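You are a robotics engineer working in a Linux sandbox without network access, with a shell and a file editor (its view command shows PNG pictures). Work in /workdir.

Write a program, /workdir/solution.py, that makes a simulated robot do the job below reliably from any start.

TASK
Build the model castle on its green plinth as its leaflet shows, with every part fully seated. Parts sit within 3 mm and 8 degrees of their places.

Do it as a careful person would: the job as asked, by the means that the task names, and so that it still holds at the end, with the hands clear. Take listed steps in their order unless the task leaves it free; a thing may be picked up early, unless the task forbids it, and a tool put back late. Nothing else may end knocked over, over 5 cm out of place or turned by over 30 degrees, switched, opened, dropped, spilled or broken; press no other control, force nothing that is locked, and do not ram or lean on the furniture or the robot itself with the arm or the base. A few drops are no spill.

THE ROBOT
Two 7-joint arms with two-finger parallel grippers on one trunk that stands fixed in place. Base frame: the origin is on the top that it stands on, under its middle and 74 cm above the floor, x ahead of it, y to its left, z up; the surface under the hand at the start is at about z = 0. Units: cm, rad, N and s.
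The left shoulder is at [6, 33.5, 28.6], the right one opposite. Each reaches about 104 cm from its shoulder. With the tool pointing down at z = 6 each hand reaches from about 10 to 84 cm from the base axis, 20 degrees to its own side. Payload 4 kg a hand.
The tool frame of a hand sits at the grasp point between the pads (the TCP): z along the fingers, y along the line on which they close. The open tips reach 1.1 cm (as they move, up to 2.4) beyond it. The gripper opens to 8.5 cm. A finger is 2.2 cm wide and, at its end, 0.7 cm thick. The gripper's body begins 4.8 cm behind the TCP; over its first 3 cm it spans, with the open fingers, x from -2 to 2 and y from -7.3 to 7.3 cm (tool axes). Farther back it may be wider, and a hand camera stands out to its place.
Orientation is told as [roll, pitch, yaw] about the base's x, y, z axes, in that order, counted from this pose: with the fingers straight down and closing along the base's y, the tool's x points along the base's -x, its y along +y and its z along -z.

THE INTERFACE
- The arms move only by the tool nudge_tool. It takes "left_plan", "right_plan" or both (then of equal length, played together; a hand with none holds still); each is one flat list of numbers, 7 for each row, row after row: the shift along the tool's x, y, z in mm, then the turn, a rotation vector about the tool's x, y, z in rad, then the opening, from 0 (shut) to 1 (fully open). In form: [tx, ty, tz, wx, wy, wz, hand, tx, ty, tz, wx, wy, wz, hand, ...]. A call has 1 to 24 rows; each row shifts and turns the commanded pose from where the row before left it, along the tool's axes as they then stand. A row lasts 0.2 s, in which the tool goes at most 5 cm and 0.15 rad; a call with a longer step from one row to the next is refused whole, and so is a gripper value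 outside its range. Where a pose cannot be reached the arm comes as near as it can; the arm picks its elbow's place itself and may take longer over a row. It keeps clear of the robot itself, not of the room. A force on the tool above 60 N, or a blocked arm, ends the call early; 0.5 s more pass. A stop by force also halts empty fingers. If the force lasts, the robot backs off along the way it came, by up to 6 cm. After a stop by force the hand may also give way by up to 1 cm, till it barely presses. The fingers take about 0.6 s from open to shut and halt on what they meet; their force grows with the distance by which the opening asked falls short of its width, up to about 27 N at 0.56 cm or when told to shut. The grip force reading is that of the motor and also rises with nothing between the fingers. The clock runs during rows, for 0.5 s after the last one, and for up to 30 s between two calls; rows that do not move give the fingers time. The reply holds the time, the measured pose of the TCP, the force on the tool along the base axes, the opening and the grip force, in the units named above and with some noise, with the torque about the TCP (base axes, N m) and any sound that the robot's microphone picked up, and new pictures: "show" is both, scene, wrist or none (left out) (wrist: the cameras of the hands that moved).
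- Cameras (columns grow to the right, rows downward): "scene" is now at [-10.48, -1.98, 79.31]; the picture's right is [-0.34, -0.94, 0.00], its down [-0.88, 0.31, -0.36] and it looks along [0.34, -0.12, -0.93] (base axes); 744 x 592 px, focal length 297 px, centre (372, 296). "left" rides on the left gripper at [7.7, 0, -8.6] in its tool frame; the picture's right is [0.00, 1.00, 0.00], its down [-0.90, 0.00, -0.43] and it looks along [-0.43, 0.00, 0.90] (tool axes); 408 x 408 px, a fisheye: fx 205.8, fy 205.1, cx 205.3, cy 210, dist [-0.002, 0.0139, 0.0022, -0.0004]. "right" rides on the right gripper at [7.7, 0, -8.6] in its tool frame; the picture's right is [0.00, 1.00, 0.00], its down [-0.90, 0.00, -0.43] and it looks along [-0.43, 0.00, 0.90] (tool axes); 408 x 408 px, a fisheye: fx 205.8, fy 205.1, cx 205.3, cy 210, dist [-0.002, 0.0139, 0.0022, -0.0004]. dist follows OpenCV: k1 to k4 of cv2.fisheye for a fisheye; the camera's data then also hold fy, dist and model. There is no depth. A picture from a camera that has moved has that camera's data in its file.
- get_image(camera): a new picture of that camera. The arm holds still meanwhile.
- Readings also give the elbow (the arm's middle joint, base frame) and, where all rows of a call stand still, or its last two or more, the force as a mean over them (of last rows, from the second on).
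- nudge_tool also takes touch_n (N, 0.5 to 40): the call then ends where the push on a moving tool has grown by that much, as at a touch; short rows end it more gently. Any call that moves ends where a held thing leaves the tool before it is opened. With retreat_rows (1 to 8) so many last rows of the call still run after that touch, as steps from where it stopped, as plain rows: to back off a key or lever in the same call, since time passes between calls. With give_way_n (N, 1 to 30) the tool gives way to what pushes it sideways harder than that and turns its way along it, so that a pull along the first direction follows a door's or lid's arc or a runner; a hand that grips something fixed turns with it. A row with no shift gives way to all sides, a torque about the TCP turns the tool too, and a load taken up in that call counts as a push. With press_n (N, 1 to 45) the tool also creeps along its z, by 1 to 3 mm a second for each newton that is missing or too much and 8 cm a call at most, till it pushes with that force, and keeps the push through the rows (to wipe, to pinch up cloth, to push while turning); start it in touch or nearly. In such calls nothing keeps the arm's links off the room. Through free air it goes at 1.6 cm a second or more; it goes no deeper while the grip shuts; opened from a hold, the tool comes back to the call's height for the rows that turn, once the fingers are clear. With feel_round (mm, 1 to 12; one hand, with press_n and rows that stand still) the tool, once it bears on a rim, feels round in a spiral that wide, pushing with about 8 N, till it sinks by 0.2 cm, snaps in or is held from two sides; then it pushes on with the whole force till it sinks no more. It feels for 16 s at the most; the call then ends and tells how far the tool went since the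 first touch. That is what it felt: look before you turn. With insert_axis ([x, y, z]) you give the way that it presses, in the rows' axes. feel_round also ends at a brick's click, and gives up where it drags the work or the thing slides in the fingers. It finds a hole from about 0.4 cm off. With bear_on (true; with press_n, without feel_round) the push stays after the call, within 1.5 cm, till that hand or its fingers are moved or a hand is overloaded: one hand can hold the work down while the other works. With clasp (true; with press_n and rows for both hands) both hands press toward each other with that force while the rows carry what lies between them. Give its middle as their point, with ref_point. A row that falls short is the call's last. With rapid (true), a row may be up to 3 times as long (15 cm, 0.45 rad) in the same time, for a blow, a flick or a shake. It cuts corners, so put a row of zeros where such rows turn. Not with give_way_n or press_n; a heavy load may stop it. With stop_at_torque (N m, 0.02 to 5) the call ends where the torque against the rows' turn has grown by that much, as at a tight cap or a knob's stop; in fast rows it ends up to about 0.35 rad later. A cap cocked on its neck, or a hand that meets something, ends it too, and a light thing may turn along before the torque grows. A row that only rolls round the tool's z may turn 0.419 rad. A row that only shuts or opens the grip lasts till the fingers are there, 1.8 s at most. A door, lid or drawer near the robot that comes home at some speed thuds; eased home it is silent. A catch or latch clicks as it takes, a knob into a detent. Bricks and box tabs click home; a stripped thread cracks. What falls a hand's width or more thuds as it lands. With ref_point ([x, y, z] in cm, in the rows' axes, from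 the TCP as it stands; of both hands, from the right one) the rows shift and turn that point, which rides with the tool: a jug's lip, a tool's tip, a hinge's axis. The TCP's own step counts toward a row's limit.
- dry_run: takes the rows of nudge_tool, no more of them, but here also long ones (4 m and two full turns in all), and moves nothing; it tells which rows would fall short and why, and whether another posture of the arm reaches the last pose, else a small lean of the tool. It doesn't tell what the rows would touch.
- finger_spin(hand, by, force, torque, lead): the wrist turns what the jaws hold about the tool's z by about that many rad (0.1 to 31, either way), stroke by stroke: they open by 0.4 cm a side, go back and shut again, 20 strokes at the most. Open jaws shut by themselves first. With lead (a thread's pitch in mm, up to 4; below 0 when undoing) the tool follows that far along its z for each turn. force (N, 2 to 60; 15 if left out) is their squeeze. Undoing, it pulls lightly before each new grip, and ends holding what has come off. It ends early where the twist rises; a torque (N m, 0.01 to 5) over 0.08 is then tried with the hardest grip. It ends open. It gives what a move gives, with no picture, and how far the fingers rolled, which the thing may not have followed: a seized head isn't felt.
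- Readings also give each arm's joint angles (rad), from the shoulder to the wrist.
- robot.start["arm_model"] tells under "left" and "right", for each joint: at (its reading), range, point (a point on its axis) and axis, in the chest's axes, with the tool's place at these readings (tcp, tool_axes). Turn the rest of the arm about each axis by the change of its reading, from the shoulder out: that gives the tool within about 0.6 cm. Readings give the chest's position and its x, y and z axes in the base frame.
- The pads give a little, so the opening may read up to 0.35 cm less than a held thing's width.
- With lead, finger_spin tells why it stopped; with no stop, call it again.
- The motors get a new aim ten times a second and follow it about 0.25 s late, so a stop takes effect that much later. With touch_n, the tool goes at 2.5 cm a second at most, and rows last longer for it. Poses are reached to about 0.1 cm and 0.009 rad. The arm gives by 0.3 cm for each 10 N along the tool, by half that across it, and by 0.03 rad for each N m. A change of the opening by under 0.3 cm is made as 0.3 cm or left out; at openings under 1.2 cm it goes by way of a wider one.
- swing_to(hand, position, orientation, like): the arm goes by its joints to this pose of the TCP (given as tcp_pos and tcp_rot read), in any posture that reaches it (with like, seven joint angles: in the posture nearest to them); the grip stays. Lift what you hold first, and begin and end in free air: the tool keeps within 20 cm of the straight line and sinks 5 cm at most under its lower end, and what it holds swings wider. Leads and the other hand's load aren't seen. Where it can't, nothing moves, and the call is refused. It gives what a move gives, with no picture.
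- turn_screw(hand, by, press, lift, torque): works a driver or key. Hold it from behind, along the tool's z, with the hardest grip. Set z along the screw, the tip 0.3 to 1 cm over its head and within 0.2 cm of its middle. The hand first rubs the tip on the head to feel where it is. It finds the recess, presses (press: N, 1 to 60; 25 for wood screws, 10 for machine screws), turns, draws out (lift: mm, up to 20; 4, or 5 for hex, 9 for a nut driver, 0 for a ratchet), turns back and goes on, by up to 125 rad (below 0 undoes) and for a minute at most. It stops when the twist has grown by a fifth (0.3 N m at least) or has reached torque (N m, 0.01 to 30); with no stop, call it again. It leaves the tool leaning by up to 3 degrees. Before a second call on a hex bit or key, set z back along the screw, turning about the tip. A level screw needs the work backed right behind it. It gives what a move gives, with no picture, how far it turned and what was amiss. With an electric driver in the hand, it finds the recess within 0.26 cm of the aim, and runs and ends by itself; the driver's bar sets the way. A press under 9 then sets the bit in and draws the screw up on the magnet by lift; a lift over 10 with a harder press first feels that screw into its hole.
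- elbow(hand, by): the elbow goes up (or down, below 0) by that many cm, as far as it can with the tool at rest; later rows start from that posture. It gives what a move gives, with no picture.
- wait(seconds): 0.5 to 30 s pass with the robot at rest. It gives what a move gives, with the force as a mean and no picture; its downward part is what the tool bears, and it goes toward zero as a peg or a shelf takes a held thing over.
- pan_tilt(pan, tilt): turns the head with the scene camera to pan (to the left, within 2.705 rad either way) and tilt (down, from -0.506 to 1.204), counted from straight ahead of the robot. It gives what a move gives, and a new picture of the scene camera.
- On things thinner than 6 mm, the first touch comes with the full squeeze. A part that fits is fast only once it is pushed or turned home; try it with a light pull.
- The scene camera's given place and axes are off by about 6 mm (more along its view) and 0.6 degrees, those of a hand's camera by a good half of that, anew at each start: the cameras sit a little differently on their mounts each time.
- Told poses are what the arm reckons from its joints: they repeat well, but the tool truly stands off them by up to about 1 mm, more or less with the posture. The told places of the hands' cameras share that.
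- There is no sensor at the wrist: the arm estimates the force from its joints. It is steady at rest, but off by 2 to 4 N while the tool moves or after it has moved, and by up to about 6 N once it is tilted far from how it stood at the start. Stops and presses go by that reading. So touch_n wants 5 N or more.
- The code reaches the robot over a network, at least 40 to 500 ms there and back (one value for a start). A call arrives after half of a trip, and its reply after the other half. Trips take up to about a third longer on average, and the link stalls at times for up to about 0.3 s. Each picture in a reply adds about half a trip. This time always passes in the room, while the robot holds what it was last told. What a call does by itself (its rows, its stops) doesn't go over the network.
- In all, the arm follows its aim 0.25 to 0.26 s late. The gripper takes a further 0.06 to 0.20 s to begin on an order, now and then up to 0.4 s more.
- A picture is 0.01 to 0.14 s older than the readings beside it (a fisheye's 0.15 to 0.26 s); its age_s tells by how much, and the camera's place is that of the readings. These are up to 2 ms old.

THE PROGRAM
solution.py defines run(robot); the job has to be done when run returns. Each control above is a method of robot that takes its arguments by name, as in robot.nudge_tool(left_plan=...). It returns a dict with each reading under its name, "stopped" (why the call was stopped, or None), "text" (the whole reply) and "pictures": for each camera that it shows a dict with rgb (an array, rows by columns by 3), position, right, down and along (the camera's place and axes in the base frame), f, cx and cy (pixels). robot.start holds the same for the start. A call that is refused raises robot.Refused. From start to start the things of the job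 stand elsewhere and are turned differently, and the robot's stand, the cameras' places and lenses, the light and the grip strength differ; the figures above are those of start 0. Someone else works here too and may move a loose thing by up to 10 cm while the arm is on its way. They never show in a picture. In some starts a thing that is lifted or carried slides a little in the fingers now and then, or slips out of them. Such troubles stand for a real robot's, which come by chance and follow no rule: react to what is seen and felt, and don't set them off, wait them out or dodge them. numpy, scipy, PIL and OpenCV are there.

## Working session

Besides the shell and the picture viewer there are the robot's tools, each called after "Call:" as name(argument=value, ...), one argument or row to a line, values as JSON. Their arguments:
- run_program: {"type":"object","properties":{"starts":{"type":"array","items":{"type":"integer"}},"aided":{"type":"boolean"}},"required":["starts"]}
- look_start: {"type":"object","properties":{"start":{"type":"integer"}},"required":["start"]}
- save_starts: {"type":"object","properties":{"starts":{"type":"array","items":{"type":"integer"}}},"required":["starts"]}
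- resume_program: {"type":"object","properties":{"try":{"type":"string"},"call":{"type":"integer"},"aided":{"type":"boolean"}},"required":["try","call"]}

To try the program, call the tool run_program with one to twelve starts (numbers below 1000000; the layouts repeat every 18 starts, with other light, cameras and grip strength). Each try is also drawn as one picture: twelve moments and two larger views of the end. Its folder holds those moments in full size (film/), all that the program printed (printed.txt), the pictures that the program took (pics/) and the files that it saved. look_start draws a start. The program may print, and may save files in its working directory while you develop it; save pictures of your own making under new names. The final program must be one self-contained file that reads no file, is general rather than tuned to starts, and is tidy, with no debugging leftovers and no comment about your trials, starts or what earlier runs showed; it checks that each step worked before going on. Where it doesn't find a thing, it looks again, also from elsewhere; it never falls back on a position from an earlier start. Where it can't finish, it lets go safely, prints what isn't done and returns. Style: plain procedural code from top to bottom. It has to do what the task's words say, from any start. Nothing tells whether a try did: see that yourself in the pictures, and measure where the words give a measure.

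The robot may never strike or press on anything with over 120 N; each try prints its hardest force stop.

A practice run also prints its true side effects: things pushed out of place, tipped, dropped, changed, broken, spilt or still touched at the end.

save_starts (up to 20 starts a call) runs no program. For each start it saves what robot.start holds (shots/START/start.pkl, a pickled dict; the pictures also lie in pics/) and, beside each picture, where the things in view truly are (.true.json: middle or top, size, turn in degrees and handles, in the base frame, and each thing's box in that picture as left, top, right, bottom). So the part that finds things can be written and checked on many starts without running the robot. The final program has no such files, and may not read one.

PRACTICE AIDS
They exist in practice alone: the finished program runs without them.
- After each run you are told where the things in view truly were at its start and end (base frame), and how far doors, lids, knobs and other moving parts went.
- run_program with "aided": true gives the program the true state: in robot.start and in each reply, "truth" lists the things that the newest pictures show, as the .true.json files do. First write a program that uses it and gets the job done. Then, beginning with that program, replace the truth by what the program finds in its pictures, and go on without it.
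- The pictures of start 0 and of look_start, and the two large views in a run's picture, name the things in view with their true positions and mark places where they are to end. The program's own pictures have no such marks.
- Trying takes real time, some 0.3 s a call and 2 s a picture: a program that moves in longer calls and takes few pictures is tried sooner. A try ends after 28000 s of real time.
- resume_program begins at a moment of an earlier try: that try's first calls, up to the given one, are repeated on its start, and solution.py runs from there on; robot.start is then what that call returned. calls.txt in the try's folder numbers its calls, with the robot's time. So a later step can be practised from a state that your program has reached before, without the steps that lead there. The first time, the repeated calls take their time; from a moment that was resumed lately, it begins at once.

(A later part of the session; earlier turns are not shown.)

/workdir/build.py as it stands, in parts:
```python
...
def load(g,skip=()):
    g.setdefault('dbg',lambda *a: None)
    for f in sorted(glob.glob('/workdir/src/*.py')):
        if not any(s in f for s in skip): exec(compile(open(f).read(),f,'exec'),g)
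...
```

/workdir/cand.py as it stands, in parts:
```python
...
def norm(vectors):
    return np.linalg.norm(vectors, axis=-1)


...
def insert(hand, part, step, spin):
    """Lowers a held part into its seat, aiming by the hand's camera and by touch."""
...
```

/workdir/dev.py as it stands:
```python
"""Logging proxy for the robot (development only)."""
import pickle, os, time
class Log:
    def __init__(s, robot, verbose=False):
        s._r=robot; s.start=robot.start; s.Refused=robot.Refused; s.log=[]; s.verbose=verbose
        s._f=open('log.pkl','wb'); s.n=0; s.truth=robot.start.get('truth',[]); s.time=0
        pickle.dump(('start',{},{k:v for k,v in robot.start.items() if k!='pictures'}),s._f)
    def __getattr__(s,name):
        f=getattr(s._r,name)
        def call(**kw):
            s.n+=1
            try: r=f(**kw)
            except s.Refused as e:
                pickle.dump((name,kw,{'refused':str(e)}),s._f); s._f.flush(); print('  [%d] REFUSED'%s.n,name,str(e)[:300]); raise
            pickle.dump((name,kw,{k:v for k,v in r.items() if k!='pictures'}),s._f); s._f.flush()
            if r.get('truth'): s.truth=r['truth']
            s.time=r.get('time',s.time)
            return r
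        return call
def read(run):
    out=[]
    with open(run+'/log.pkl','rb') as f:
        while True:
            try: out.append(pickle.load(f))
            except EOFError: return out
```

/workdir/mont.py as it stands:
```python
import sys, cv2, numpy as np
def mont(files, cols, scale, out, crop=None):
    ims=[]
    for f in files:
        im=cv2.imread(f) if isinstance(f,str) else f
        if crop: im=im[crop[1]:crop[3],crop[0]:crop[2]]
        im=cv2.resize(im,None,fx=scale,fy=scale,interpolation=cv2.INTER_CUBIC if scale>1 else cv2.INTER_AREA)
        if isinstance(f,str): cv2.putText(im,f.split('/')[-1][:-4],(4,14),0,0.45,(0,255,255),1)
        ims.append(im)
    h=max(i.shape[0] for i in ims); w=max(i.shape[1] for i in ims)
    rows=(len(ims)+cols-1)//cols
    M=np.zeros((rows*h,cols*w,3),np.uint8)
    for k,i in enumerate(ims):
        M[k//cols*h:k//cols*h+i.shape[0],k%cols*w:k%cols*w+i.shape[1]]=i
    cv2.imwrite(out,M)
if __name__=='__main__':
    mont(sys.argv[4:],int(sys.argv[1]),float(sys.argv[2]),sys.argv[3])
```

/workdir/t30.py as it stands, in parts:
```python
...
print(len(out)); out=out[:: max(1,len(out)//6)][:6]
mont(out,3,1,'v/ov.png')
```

View /workdir/runs/036_start313/film.png

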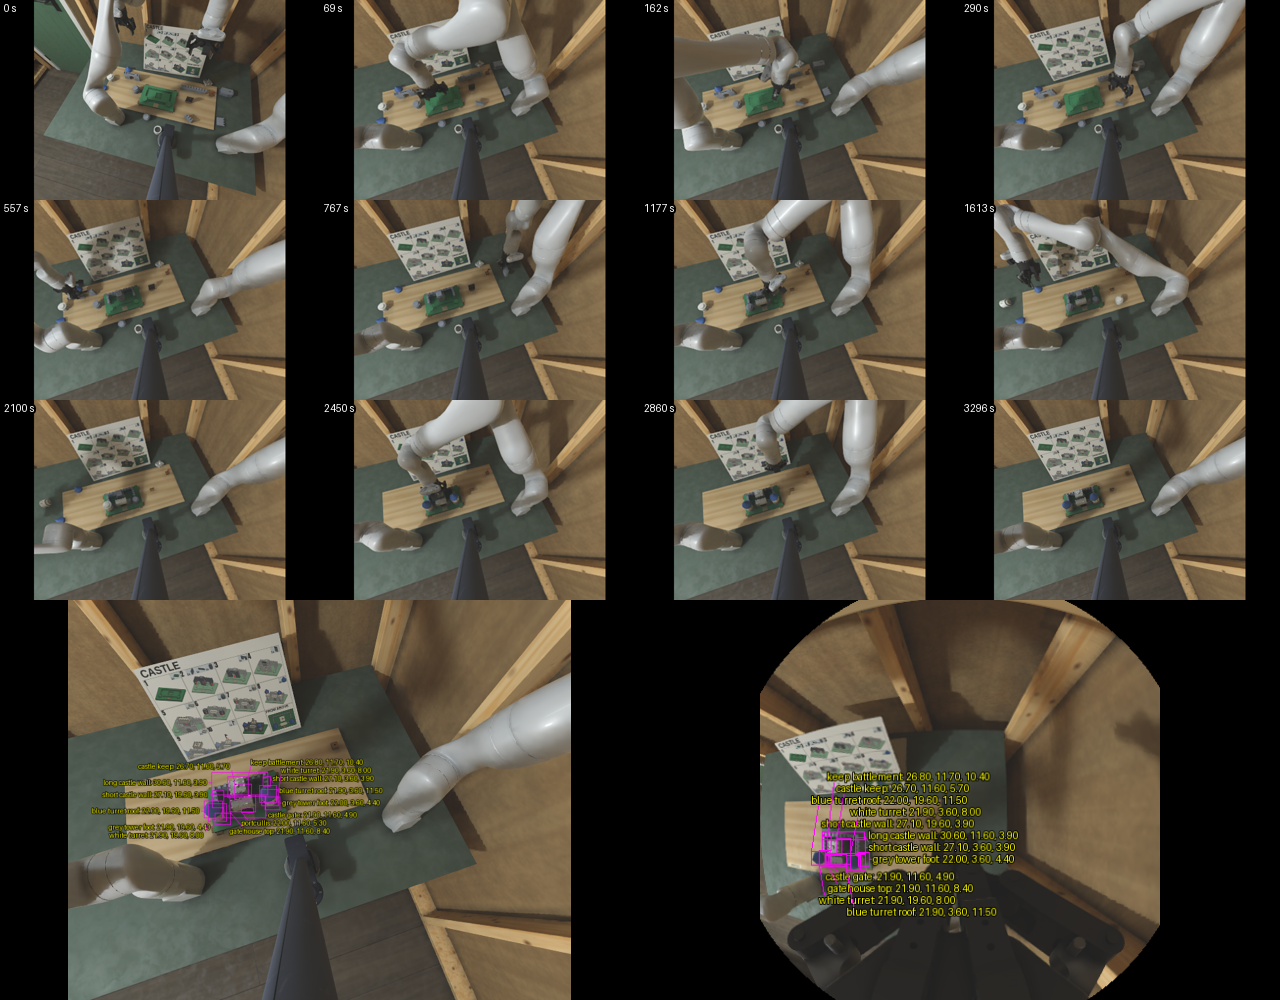

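```bash
cd /workdir && cat > pl.py <<'E'
"""pl.py RUN lo hi : lists pictures with camera position; maps picture number to call"""
import sys,glob,json,numpy as np
d=glob.glob('/workdir/runs/%s*'%sys.argv[1])[0]; lo,hi=int(sys.argv[2]),int(sys.argv[3]); o=[]
for f in sorted(glob.glob(d+'/pics/*.json'),key=lambda f:int(f.split('/')[-1].split('_')[0])):
    n=int(f.split('/')[-1].split('_')[0])
    if lo<=n<=hi and 'true' not in f:
        j=json.load(open(f)); o.append('%d%s(%d,%d,%d)'%(n,f.split('_')[-1][0],*np.round(j['position'])))
print(' '.join(o))
E
ls runs/036_start313/pics | sort -n | tail -2; ls runs/036_start313/pics | wc -l; cat runs/036_start313/pics/$(ls runs/036_start313/pics | sort -n | tail -2 | head -1) | head -c 600; echo; grep -n wait runs/036_start313/calls.txt;  grep -n wait runs/036_start310/calls.txt;  grep -n wait runs/036_start304/calls.txt
```

```text
1580_left.json
1580_left.png
924
{"position": [14.68, 15.47, 25.84], "right": [0.0582, 0.935, 0.35], "down": [0.9916, -0.0134, -0.1287], "along": [-0.1157, 0.3545, -0.9278], "f": 205.8, "cx": 205.3, "cy": 210.0, "fy": 205.1, "dist": [-0.002, 0.0139, 0.0022, -0.0004], "model": "fisheye", "age_s": 0.218}
309:309 635.3 s wait
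458:458 951.3 s wait
681:681 1494.3 s wait
1208:1208 2695.6 s wait
564:564 1185.7 s wait
608:608 1296.3 s wait
190:190 388.4 s wait
316:316 625.6 s wait
664:664 1340.3 s wait
812:812 1671.8 s wait
1833:1833 4409.4 s wait
```

```bash
cd /workdir && sed -n 1170,1235p runs/036_start313/calls.txt | awk '{printf "%s:%s:%s ",$1,$2,substr($4,1,3)}'; echo; python3 pl.py 036_start313 1225 1330
```

```text
1170:2629.9:nud 1171:2630.8:nud 1172:2634.1:nud 1173:2634.2:get 1174:2635.1:nud 1175:2637.1:nud 1176:2638.3:nud 1177:2639.3:nud 1178:2639.4:get 1179:2640.3:nud 1180:2641.7:nud 1181:2642.8:nud 1182:2643.8:nud 1183:2643.9:get 1184:2644.8:nud 1185:2647.4:nud 1186:2648.6:nud 1187:2650.0:nud 1188:2650.1:get 1189:2652.8:nud 1190:2654.3:elb 1191:2656.7:nud 1192:2656.8:get 1193:2662.6:nud 1194:2665.1:nud 1195:2665.2:get 1196:2671.1:nud 1197:2676.5:nud 1198:2679.3:nud 1199:2679.3:get 1200:2681.4:nud 1201:2687.0:nud 1202:2688.0:nud 1203:2688.1:get 1204:2688.9:nud 1205:2691.3:nud 1206:2692.5:nud 1207:2693.9:nud 1208:2695.6:wai 1209:2697.4:nud 1210:2697.5:get 1211:2699.2:elb 1212:2701.1:nud 1213:2701.2:get 1214:2704.2:nud 1215:2704.3:get 1216:2710.0:nud 1217:2710.1:get 1218:2715.8:elb 1219:2721.4:nud 1220:2727.2:nud 1221:2728.3:nud 1222:2728.4:get 1223:2734.0:nud 1224:2737.0:nud 1225:2737.1:get 1226:2739.2:elb 1227:2740.6:nud 1228:2740.8:get 1229:2742.2:elb 1230:2743.6:nud 1231:2743.7:get 1232:2745.5:elb 1233:2747.3:nud 1234:2747.4:get 1235:2754.2:nud 
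1226r(27,-17,23) 1230r(37,-15,20) 1236r(27,19,31) 1238l(40,23,28) 1242r(27,19,27) 1247r(27,19,26) 1252r(27,19,26) 1257r(27,20,29) 1261r(27,15,25) 1264r(17,6,23) 1268r(36,4,23) 1272r(28,18,29) 1279r(39,9,27) 1282r(28,25,27) 1284r(12,14,27) 1286r(23,-2,27) 1292l(20,21,26) 1295l(16,8,26) 1298l(26,0,26) 1301l(37,8,26) 1304l(33,20,26) 1307r(36,18,26) 1310r(23,22,26) 1312r(16,11,26) 1315r(23,1,26) 1318r(36,5,26) 1321l(53,54,26) 1323l(41,54,26) 1325l(29,54,26) 1328l(17,54,26)
```

```bash
cd /workdir && python3 - <<'E'
import cv2,numpy as np,glob,json
from mont import mont
def crops(run,nums,c,rr=70,z=3,cols=4,gamma=.6):
    out=[]
    for n in nums:
        f=glob.glob('runs/%s/pics/%03d_*.json'%(run,n))[0]; j=json.load(open(f))
        p=np.array(j['position']); R=np.array([j['right'],j['down'],j['along']])
        q=R@(np.array(c)-p); r=np.hypot(*q[:2]); th=np.arctan2(r,q[2]); u=np.array([j['cx'],j['cy']])+j['f']*th*q[:2]/r
        im=cv2.imread(f.replace('.json','.png')); o=np.round(u-rr)
        im=cv2.warpAffine(im,np.array([[z,0,-o[0]*z],[0,z,-o[1]*z]],float),(2*rr*z,2*rr*z),flags=cv2.INTER_CUBIC)
        im=np.uint8(255*(im/255)**gamma); cv2.putText(im,'%d %s'%(n,np.round(p-c)),(4,16),0,.55,(0,255,255),2); out.append(im)
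    mont(out,cols,1,'v/ov.png')
import inspect
open('crop.py','w').write('''import cv2,numpy as np,glob,json
from mont import mont
def crops(run,nums,c,rr=70,z=3,cols=4,gamma=.6,out_name='v/ov.png'):
    out=[]
    for n in nums:
        f=[f for f in glob.glob('runs/%s/pics/%03d_*.json'%(run,n)) if 'true' not in f][0]; j=json.load(open(f))
        p=np.array(j['position']); R=np.array([j['right'],j['down'],j['along']])
        q=R@(np.array(c)-p); r=np.hypot(*q[:2]); th=np.arctan2(r,q[2]); u=np.array([j['cx'],j['cy']])+j['f']*(th if 'dist' in j else np.tan(th))*q[:2]/r
        im=cv2.imread(f.replace('.json','.png')); o=np.round(u-rr)
        im=cv2.warpAffine(im,np.array([[z,0,-o[0]*z],[0,z,-o[1]*z]],float),(2*rr*z,2*rr*z),flags=cv2.INTER_CUBIC)
        im=np.uint8(255*(im/255)**gamma); cv2.putText(im,'%d %s'%(n,np.round(p-c).astype(int)),(4,16),0,.55,(0,255,255),2); out.append(im)
    mont(out,cols,1,out_name)
''')
crops('036_start313',[1261,1272,1279,1282,1286,1292,1298,1301,1304,1307,1310,1318],(26.5,11.5,6),rr=55,z=3)
E
```

```text
(no output)
```

View /workdir/v/ov.png

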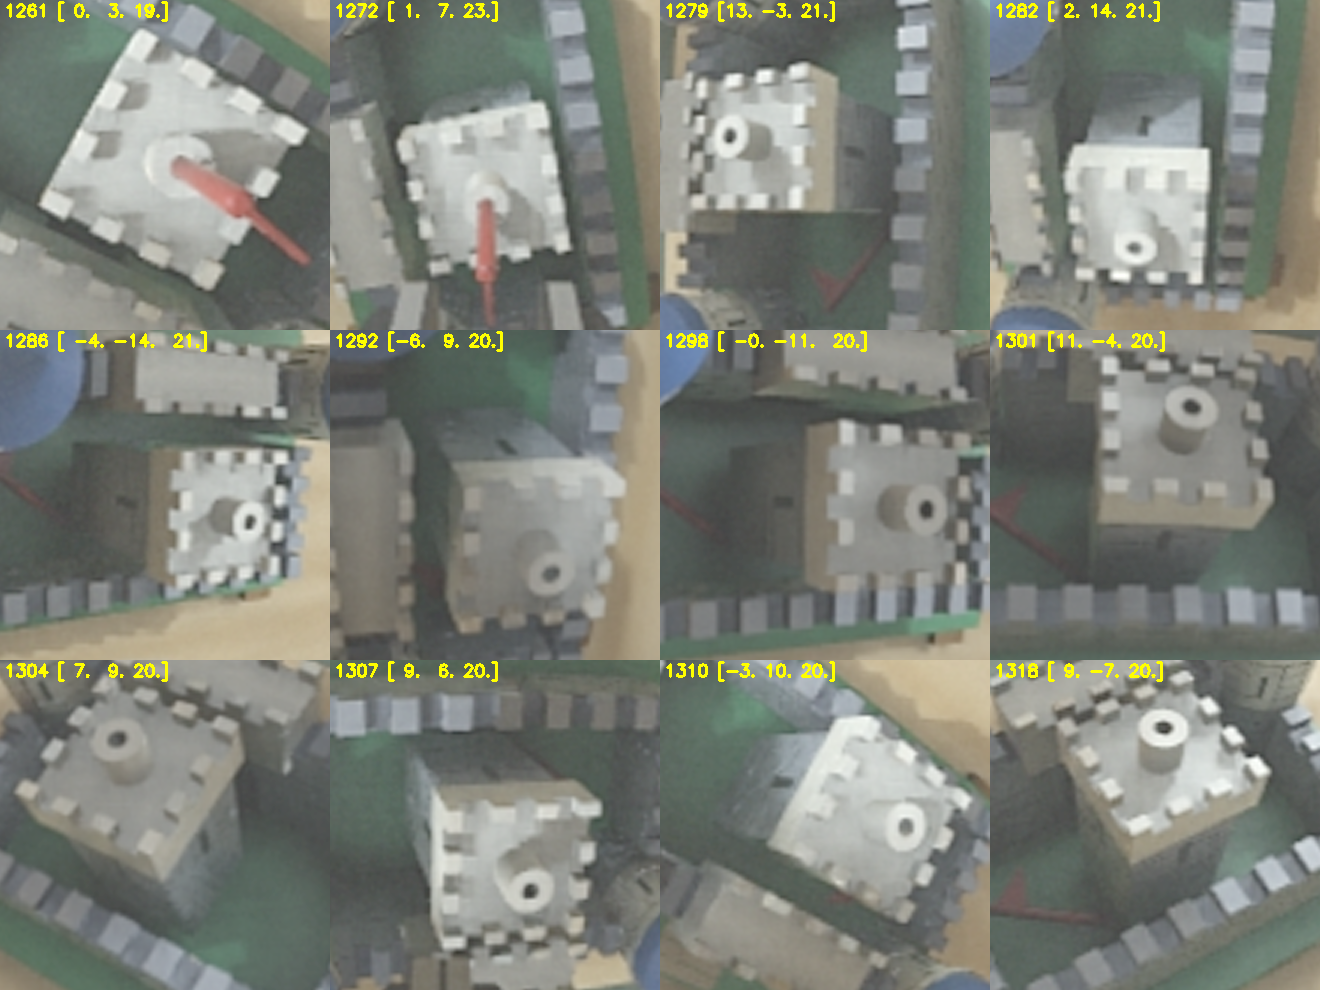

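```bash
cd /workdir && sed -n 785,870p runs/036_start304/calls.txt | awk '{printf "%s:%.0f:%s ",$1,$2,substr($4,1,1)}'; echo; python3 pl.py 036_start304 680 1080; ls runs/036_start304/film
```

```text
785:1619:n 786:1619:g 787:1620:n 788:1624:n 789:1624:g 790:1625:n 791:1628:n 792:1629:n 793:1631:n 794:1631:g 795:1633:e 796:1636:n 797:1636:g 798:1641:n 799:1646:n 800:1646:g 801:1648:e 802:1651:n 803:1651:g 804:1656:n 805:1662:n 806:1662:g 807:1662:n 808:1665:n 809:1666:n 810:1668:n 811:1670:n 812:1672:w 813:1675:n 814:1675:g 815:1677:e 816:1679:n 817:1680:g 818:1681:n 819:1681:g 820:1685:n 821:1685:g 822:1694:n 823:1699:n 824:1699:g 825:1705:n 826:1710:n 827:1711:n 828:1711:g 829:1713:e 830:1714:n 831:1714:g 832:1716:n 833:1716:g 834:1718:n 835:1718:g 836:1723:n 837:1723:g 838:1725:n 839:1725:g 840:1731:n 841:1735:n 842:1736:g 843:1759:e 844:1762:n 845:1764:n 846:1769:n 847:1770:n 848:1774:n 849:1779:n 850:1780:n 851:1782:e 852:1788:n 853:1789:n 854:1792:n 855:1792:g 856:1795:n 857:1796:g 858:1798:n 859:1798:g 860:1802:n 861:1802:g 862:1812:n 863:1815:n 864:1815:g 865:1821:n 866:1826:n 867:1827:n 868:1827:g 869:1829:n 870:1829:g 
681l(41,45,23) 684l(39,37,17) 690l(27,17,25) 693l(27,17,22) 698l(27,17,25) 701l(42,21,23) 707l(62,30,23) 709l(49,39,23) 713l(47,28,18) 724r(33,-12,27) 726r(44,4,27) 728r(28,15,27) 732r(17,-1,27) 738l(31,17,26) 740l(35,5,26) 742l(48,6,26) 744l(52,18,26) 746l(41,25,26) 749r(29,-1,23) 751r(35,17,23) 753r(17,13,23) 756r(26,18,26) 763r(27,17,25) 766r(27,17,22) 773r(27,17,25) 775r(25,14,27) 777r(18,-4,27) 779r(36,-11,27) 781r(43,7,27) 786l(39,26,23) 789l(37,7,23) 791l(54,15,23) 794l(36,16,17) 801l(27,1,28) 804l(27,1,22) 809l(27,1,25) 812l(25,-11,27) 814l(43,-4,27) 817l(36,14,27) 820l(18,7,27) 825r(44,-38,23) 828r(36,-21,23) 831r(25,-37,23) 838r(27,-32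,17) 845r(24,1,28) 849r(24,1,22) 854r(24,2,25) 857r(39,-23,23) 860r(34,-42,23) 863r(52,-36,23) 866r(42,-26,20) 874r(37,-11,27) 877r(43,8,27) 879r(24,14,27) 881r(18,-5,27) 884r(30,-14,26) 889r(42,-10,26) 892r(42,3,26) 894r(29,7,26) 896r(22,-4,26) 898r(31,-1,23) 900r(22,-18,23) 903r(42,-17,23) 916r(33,-12,27) 918r(44,4,27) 920r(28,15,27) 923r(17,-1,27) 926r(18,-16,26) 930r(28,-25,26) 932r(39,-19,26) 934r(37,-6,26) 936r(24,-4,26) 939r(23,-1,23) 943r(38,12,23) 945r(20,18,23) 950r(19,7,25) 956r(27,17,29) 959r(27,18,22) 964r(27,17,26) 966r(29,-2,23) 969r(23,-20,23) 971r(42,-16,23) 982r(33,-12,27) 985r(44,4,27) 987r(28,15,27) 991r(17,0,27) 994r(18,-13,26) 998r(25,-24,26) 1000r(37,-21,26) 1002r(39,-8,26) 1005r(27,-3,26) 1008r(35,-2,23) 1010r(21,-15,23) 1014r(39,-20,23) 1026r(32,-12,27) 1028r(44,4,27) 1030r(28,15,27) 1033r(17,0,27) 1037r(25,-18,26) 1041r(36,-25,26) 1045r(46,-17,26) 1048r(41,-5,26) 1050r(28,-6,26) 1052r(40,-19,23) 1054r(33,-1,23) 1056r(22,-17,23) 1066r(33,-12,27) 1069r(44,4,27) 1072r(28,15,27) 1075r(17,-1,27) 1079r(18,-16,26)
00_0s.png
01_89s.png
02_231s.png
03_442s.png
04_773s.png
05_1185s.png
06_1802s.png
07_2343s.png
08_2940s.png
09_3452s.png
10_4251s.png
11_4987s.png
```

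```bash
cd /workdir && python3 - <<'E'
from crop import *
crops('036_start304',[724,728,749,756,779,814,849,874,881,898,916,923,966,982,991,1008,1026,1033,1066,1075],(29,-1,4),rr=100,z=1.4.__int__()+0,cols=5)
E
python3 - <<'E'
import sys; sys.path.insert(0,'/workdir')
import os; os.chdir('/workdir')
s=open('crop.py').read().replace("(2*rr*z,2*rr*z)","(int(2*rr*z),int(2*rr*z))"); open('crop.py','w').write(s)
from crop import *
crops('036_start304',[724,728,749,756,779,814,849,874,881,898,916,923,966,982,991,1008,1026,1033,1066,1075],(29,-1,4),rr=100,z=1.4,cols=5,gamma=.8)
E
```

```text
(no output)
```

View /workdir/v/ov.png

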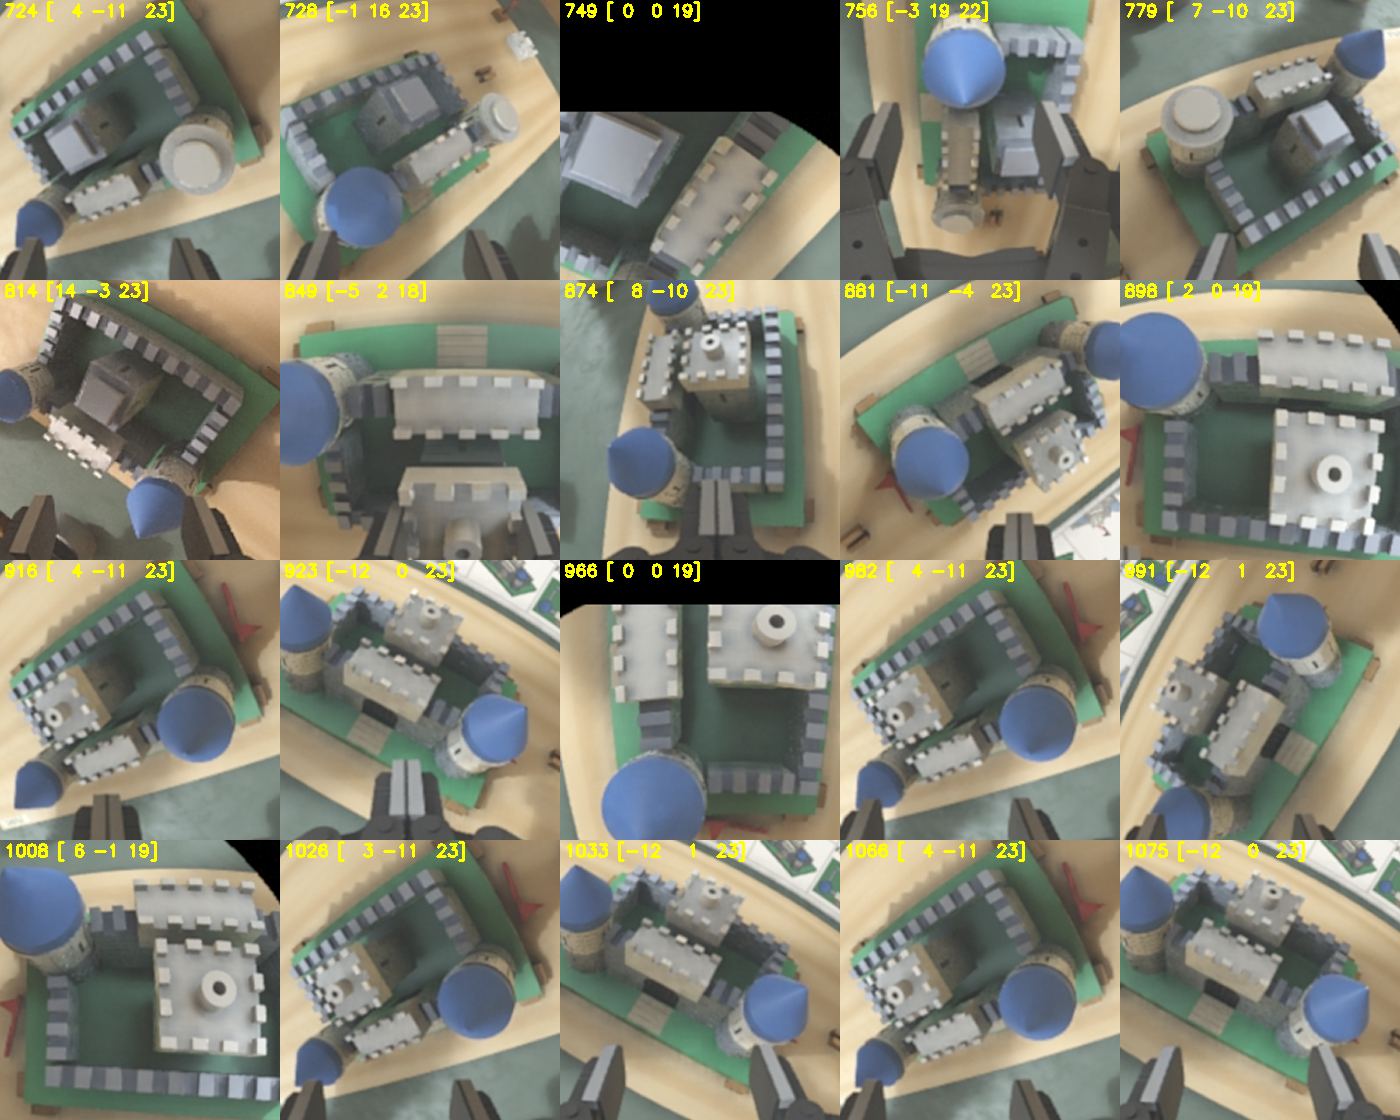

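```bash
cd /workdir && python3 pl.py 036_start304 1080 1560 | tr ' ' '\n' | grep -v ',2[67])' | tr '\n' ' '; echo; python3 - <<'E'
from crop import *
import glob,json
ns=[]
for f in sorted(glob.glob('runs/036_start304/pics/*.json'),key=lambda f:int(f.split('/')[-1].split('_')[0])):
    n=int(f.split('/')[-1].split('_')[0]); j=json.load(open(f)); p=j['position']
    if n>1080 and abs(p[2]-27)<.3 and p[0]<20 and abs(p[1])<9: ns.append(n)
print(ns)
crops('036_start304',ns[:20],(29,1,4),rr=100,z=1.4,cols=5,gamma=.8)
E
```

```text
1093r(23,-8,23) 1096r(35,-17,23) 1099r(45,-5,23) 1103r(32,5,23) 1129r(32,4,23) 1131r(23,-8,23) 1135r(36,-17,23) 1138r(45,-4,23) 1156r(33,-17,23) 1158r(41,0,23) 1160r(22,-2,23) 1163r(24,-6,22) 1169r(24,-6,33) 1173r(24,-6,18) 1178r(24,-6,18) 1183r(24,-6,18) 1188r(24,-6,18) 1195r(24,-6,32) 1198l(32,12,28) 1209l(36,32,23) 1212l(22,19,23) 1214l(40,14,23) 1243l(30,10,23) 1246l(15,7,23) 1250l(18,-8,23) 1252l(33,-5,23) 1283l(25,14,23) 1285l(28,-1,23) 1287l(43,2,23) 1289l(40,17,23) 1292l(32,9,23) 1295l(16,8,23) 1298l(17,-7,23) 1300l(33,-7,23) 1335l(31,20,23) 1338l(16,14,23) 1342l(23,-1,23) 1345l(37,6,23) 1363r(29,-14,23) 1366r(32,6,23) 1368r(22,7,23) 1370r(15,-7,23) 1377l(31,20,23) 1380l(16,13,23) 1384l(23,-1,23) 1386l(37,6,23) 1402l(35,32,23) 1405l(22,19,23) 1407l(40,14,23) 1410l(25,22,21) 1417l(24,-6,32) 1421l(24,-7,18) 1426l(24,-6,22) 1506l(20,18,23) 1509l(19,2,23) 1512l(34,1,23) 1514l(35,16,23) 
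[1224, 1262, 1316, 1648, 1689, 1729, 1816, 1873, 1922, 1987, 2038, 2089]
```

View /workdir/v/ov.png

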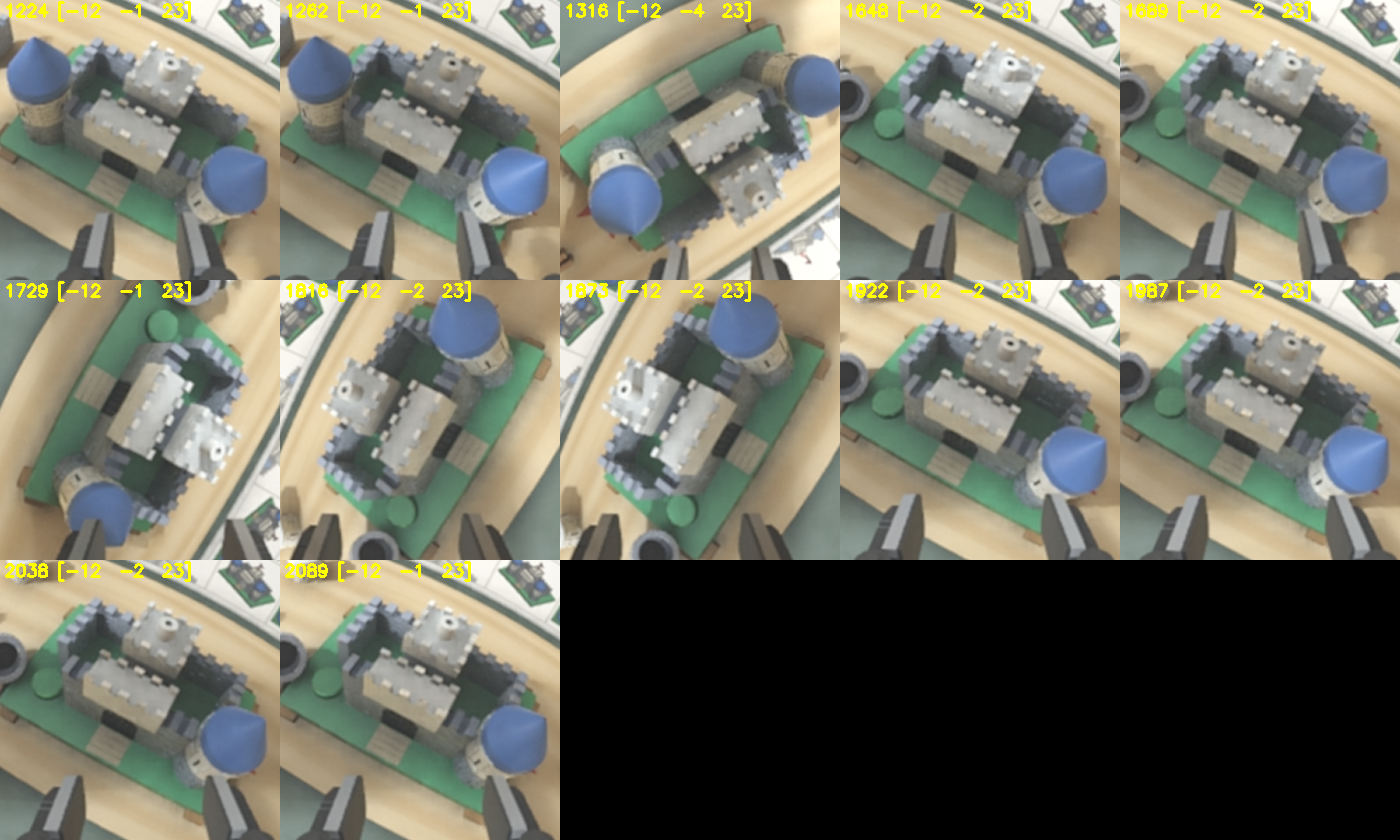

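```bash
cd /workdir && sed -n 535,625p runs/036_start310/calls.txt | awk '{printf "%s:%.0f:%s ",$1,$2,substr($4,1,1)}'; echo; python3 pl.py 036_start310 560 680; cat slips.py | head -40
```

```text
535:1134:n 536:1134:g 537:1136:n 538:1140:n 539:1140:g 540:1142:n 541:1144:n 542:1145:n 543:1147:n 544:1147:g 545:1150:e 546:1154:n 547:1154:g 548:1157:n 549:1157:g 550:1158:e 551:1163:n 552:1163:g 553:1166:n 554:1169:n 555:1169:g 556:1170:n 557:1172:n 558:1174:n 559:1176:n 560:1177:e 561:1180:n 562:1182:e 563:1184:n 564:1186:w 565:1188:n 566:1190:n 567:1190:g 568:1196:n 569:1201:n 570:1201:g 571:1203:e 572:1206:n 573:1206:g 574:1208:n 575:1208:g 576:1217:n 577:1218:n 578:1224:n 579:1228:n 580:1228:g 581:1232:n 582:1232:g 583:1234:n 584:1234:g 585:1236:n 586:1236:g 587:1238:n 588:1238:g 589:1247:n 590:1248:n 591:1255:n 592:1256:n 593:1257:g 594:1261:n 595:1261:g 596:1265:n 597:1265:g 598:1269:n 599:1274:n 600:1278:n 601:1278:g 602:1279:n 603:1281:n 604:1284:n 605:1285:n 606:1289:e 607:1295:n 608:1296:w 609:1301:n 610:1301:g 611:1304:n 612:1304:g 613:1305:e 614:1308:n 615:1308:g 616:1314:n 617:1315:n 618:1315:g 619:1323:n 620:1323:g 621:1329:n 622:1332:n 623:1332:g 624:1334:n 625:1334:g 
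561r(20,17,27) 564l(27,36,31) 573r(24,32,23) 575r(41,25,23) 580r(36,37,25) 583r(29,28,17) 589r(23,27,25) 592r(23,27,15) 597r(23,27,18) 600r(27,20,23) 602r(27,35,23) 605r(12,19,23) 608r(18,19,17) 621r(17,12,27) 624r(30,-2,27) 627r(45,11,27) 629r(31,25,27) 634l(2,21,26) 636l(-2,15,26) 638l(3,3,26) 640l(16,4,26) 643l(19,17,26) 648r(6,6,23) 650r(8,21,23) 652r(-11,20,23) 656r(7,13,16) 665r(26,-2,27) 668r(44,7,27) 671r(35,25,27) 674r(17,16,27) 676r(15,-1,26) 679r(21,-12,26)
import dev,glob,numpy as np,sys
for d in sorted(glob.glob('runs/0[12]*_start*')):
    try: L=dev.read(d)
    except Exception: continue
    grip={};
    for i,(n,kw,r) in enumerate(L):
        if 'left_grip_width' not in r: continue
        for h in('left','right'):
            w,f=r[h+'_grip_width'],r[h+'_finger_force']; p=np.array(r[h+'_tcp_pos'])
            if h not in grip and f>15 and w>.2: grip[h]=[i,r['time'],p,w,0,p,0]
            elif h in grip:
                g=grip[h]; g[4]+=np.linalg.norm(p-g[5]); g[5]=p
                if 'left the tool' in str(r.get('stopped')) and h in str(r['stopped']) and kw.get(h+'_plan',[0])[-1]==0:
                    pl=next((t['centre'] for _,_,q in L for t in q.get('truth',[]) if 'plinth' in t['name']),None)
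                    print(d[5:],h,'w%.1f'%g[3],'calls',i-g[0],'t %.1f'%(r['time']-g[1]),'path %.0f'%g[4],'rel plinth',(p-pl).round() if pl is not None else p,str(r['stopped'])[:20]); del grip[h]
                elif f<10 or w<.1: del grip[h]
```

```bash
cd /workdir && python3 - <<'E'
from mont import mont
import glob
ns=[583,589,592,597,600,608,621,627,634,638,648,656,665,674,676]
mont([glob.glob('runs/036_start310/pics/%03d_*.png'%n)[0] for n in ns],5,.68,'v/ov.png')
E
```

```text
(no output)
```

View /workdir/v/ov.png

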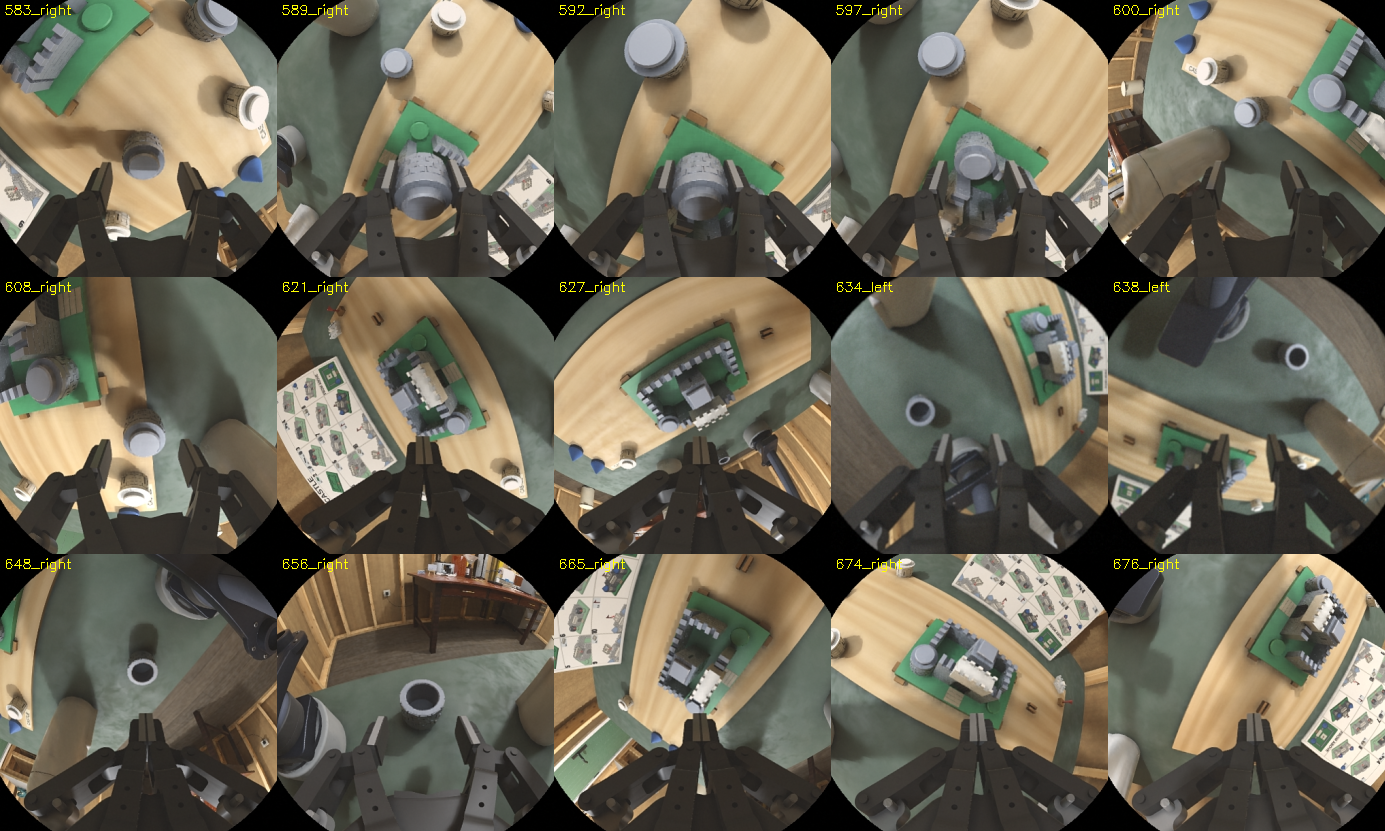

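```bash
cd /workdir && cat > drops.py <<'E'
import dev,glob,numpy as np,sys
rows=[]
for d in sorted(glob.glob('runs/0[123]*_start*')):
    try: L=dev.read(d)
    except Exception: continue
    last=None
    for i,(n,kw,r) in enumerate(L):
        if not isinstance(r,dict) or 'left_grip_width' not in r: continue
        if 'left the tool' in str(r.get('stopped')):
            h=next(k for k in kw if k.endswith('_plan'))[:-5] if any(k.endswith('_plan') for k in kw) else kw.get('hand')
            if h is None or kw.get(h+'_plan',[0])[-1]!=0: continue
            p=np.array(r[h+'_tcp_pos'])
            # which part: nearest to tcp in the last truth before, at grip time
            j=i-1
            while j>0 and not(isinstance(L[j][2],dict) and L[j][2].get('pictures') is not None and L[j][0]=='get_image'): j-=1
            j=next(k for k in range(i-1,0,-1) if L[k][0]=='get_image')
            T=L[j][2].get('truth',[]); q=next(np.array(L[k][2][h+'_tcp_pos']) for k in range(j,0,-1) if h+'_tcp_pos' in L[k][2])
            T=[t for t in T if 'centre' in t and not any(w in t['name'] for w in('plinth','board','leaflet'))]
            if not T: continue
            t=min(T,key=lambda t:np.linalg.norm(t['centre']-q)); name=t['name']; others=[np.array(o['centre']) for k in range(max(0,i-40),i) for o in L[k][2].get('truth',[]) if o['name']==name and np.linalg.norm(np.array(o['centre'])-q)>8]
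            fin=None
            for k in range(i+3,min(i+60,len(L))):
                c=[o for o in L[k][2].get('truth',[]) if o['name']==name and all(np.linalg.norm(o['centre']-x)>1 for x in others)] if L[k][0]=='get_image' else []
                if c: fin=min(c,key=lambda o:np.linalg.norm(o['centre']-p)); break
            rows.append((name.split()[-1],round(p[2]),None if fin is None else round(np.linalg.norm(fin['centre'][:2]-p[:2])),None if fin is None else fin['tilt'],d[5:8]))
from itertools import groupby
for k,g in groupby(sorted(rows,key=lambda r:r[:2]),key=lambda r:r[0]): print(k,' '.join('z%d:%s/%s'%r[1:4] for r in g))
E
python3 drops.py
```

```text
battlement z8:0/0 z8:0/0 z8:1/14 z8:0/17 z20:2/0 z22:0/0 z26:1/0 z27:None/None
flag z11:1/4 z11:10/90 z11:1/3 z15:8/90 z17:8/90 z17:5/90 z19:7/90
foot z7:3/0 z8:3/0 z8:2/90 z9:1/14 z9:2/0 z9:2/0 z11:1/0 z11:4/0 z12:2/0 z22:8/90 z35:8/90
gate z12:20/0 z14:1/0 z20:29/0 z20:2/0
keep z10:1/90 z12:1/0 z13:3/0 z19:6/90 z20:13/90 z21:8/90
portcullis z14:None/None z15:4/98 z16:0/0 z18:None/None z18:None/None z20:5/96 z21:2/75 z21:0/90 z21:4/77 z22:None/None z26:9/90 z27:30/90
roof z8:0/0 z8:1/0 z20:1/0
top z9:1/0 z9:0/0 z10:0/0 z12:4/0
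turret z8:0/0 z8:0/0 z9:2/180 z9:7/180 z9:1/0 z13:2/180 z14:4/0 z16:6/0 z21:4/85
wall z7:1/90 z8:None/None z10:1/0 z10:4/0 z12:5/108 z14:0/0 z14:11/90 z14:17/90 z20:2/0 z20:0/0 z24:12/90
```

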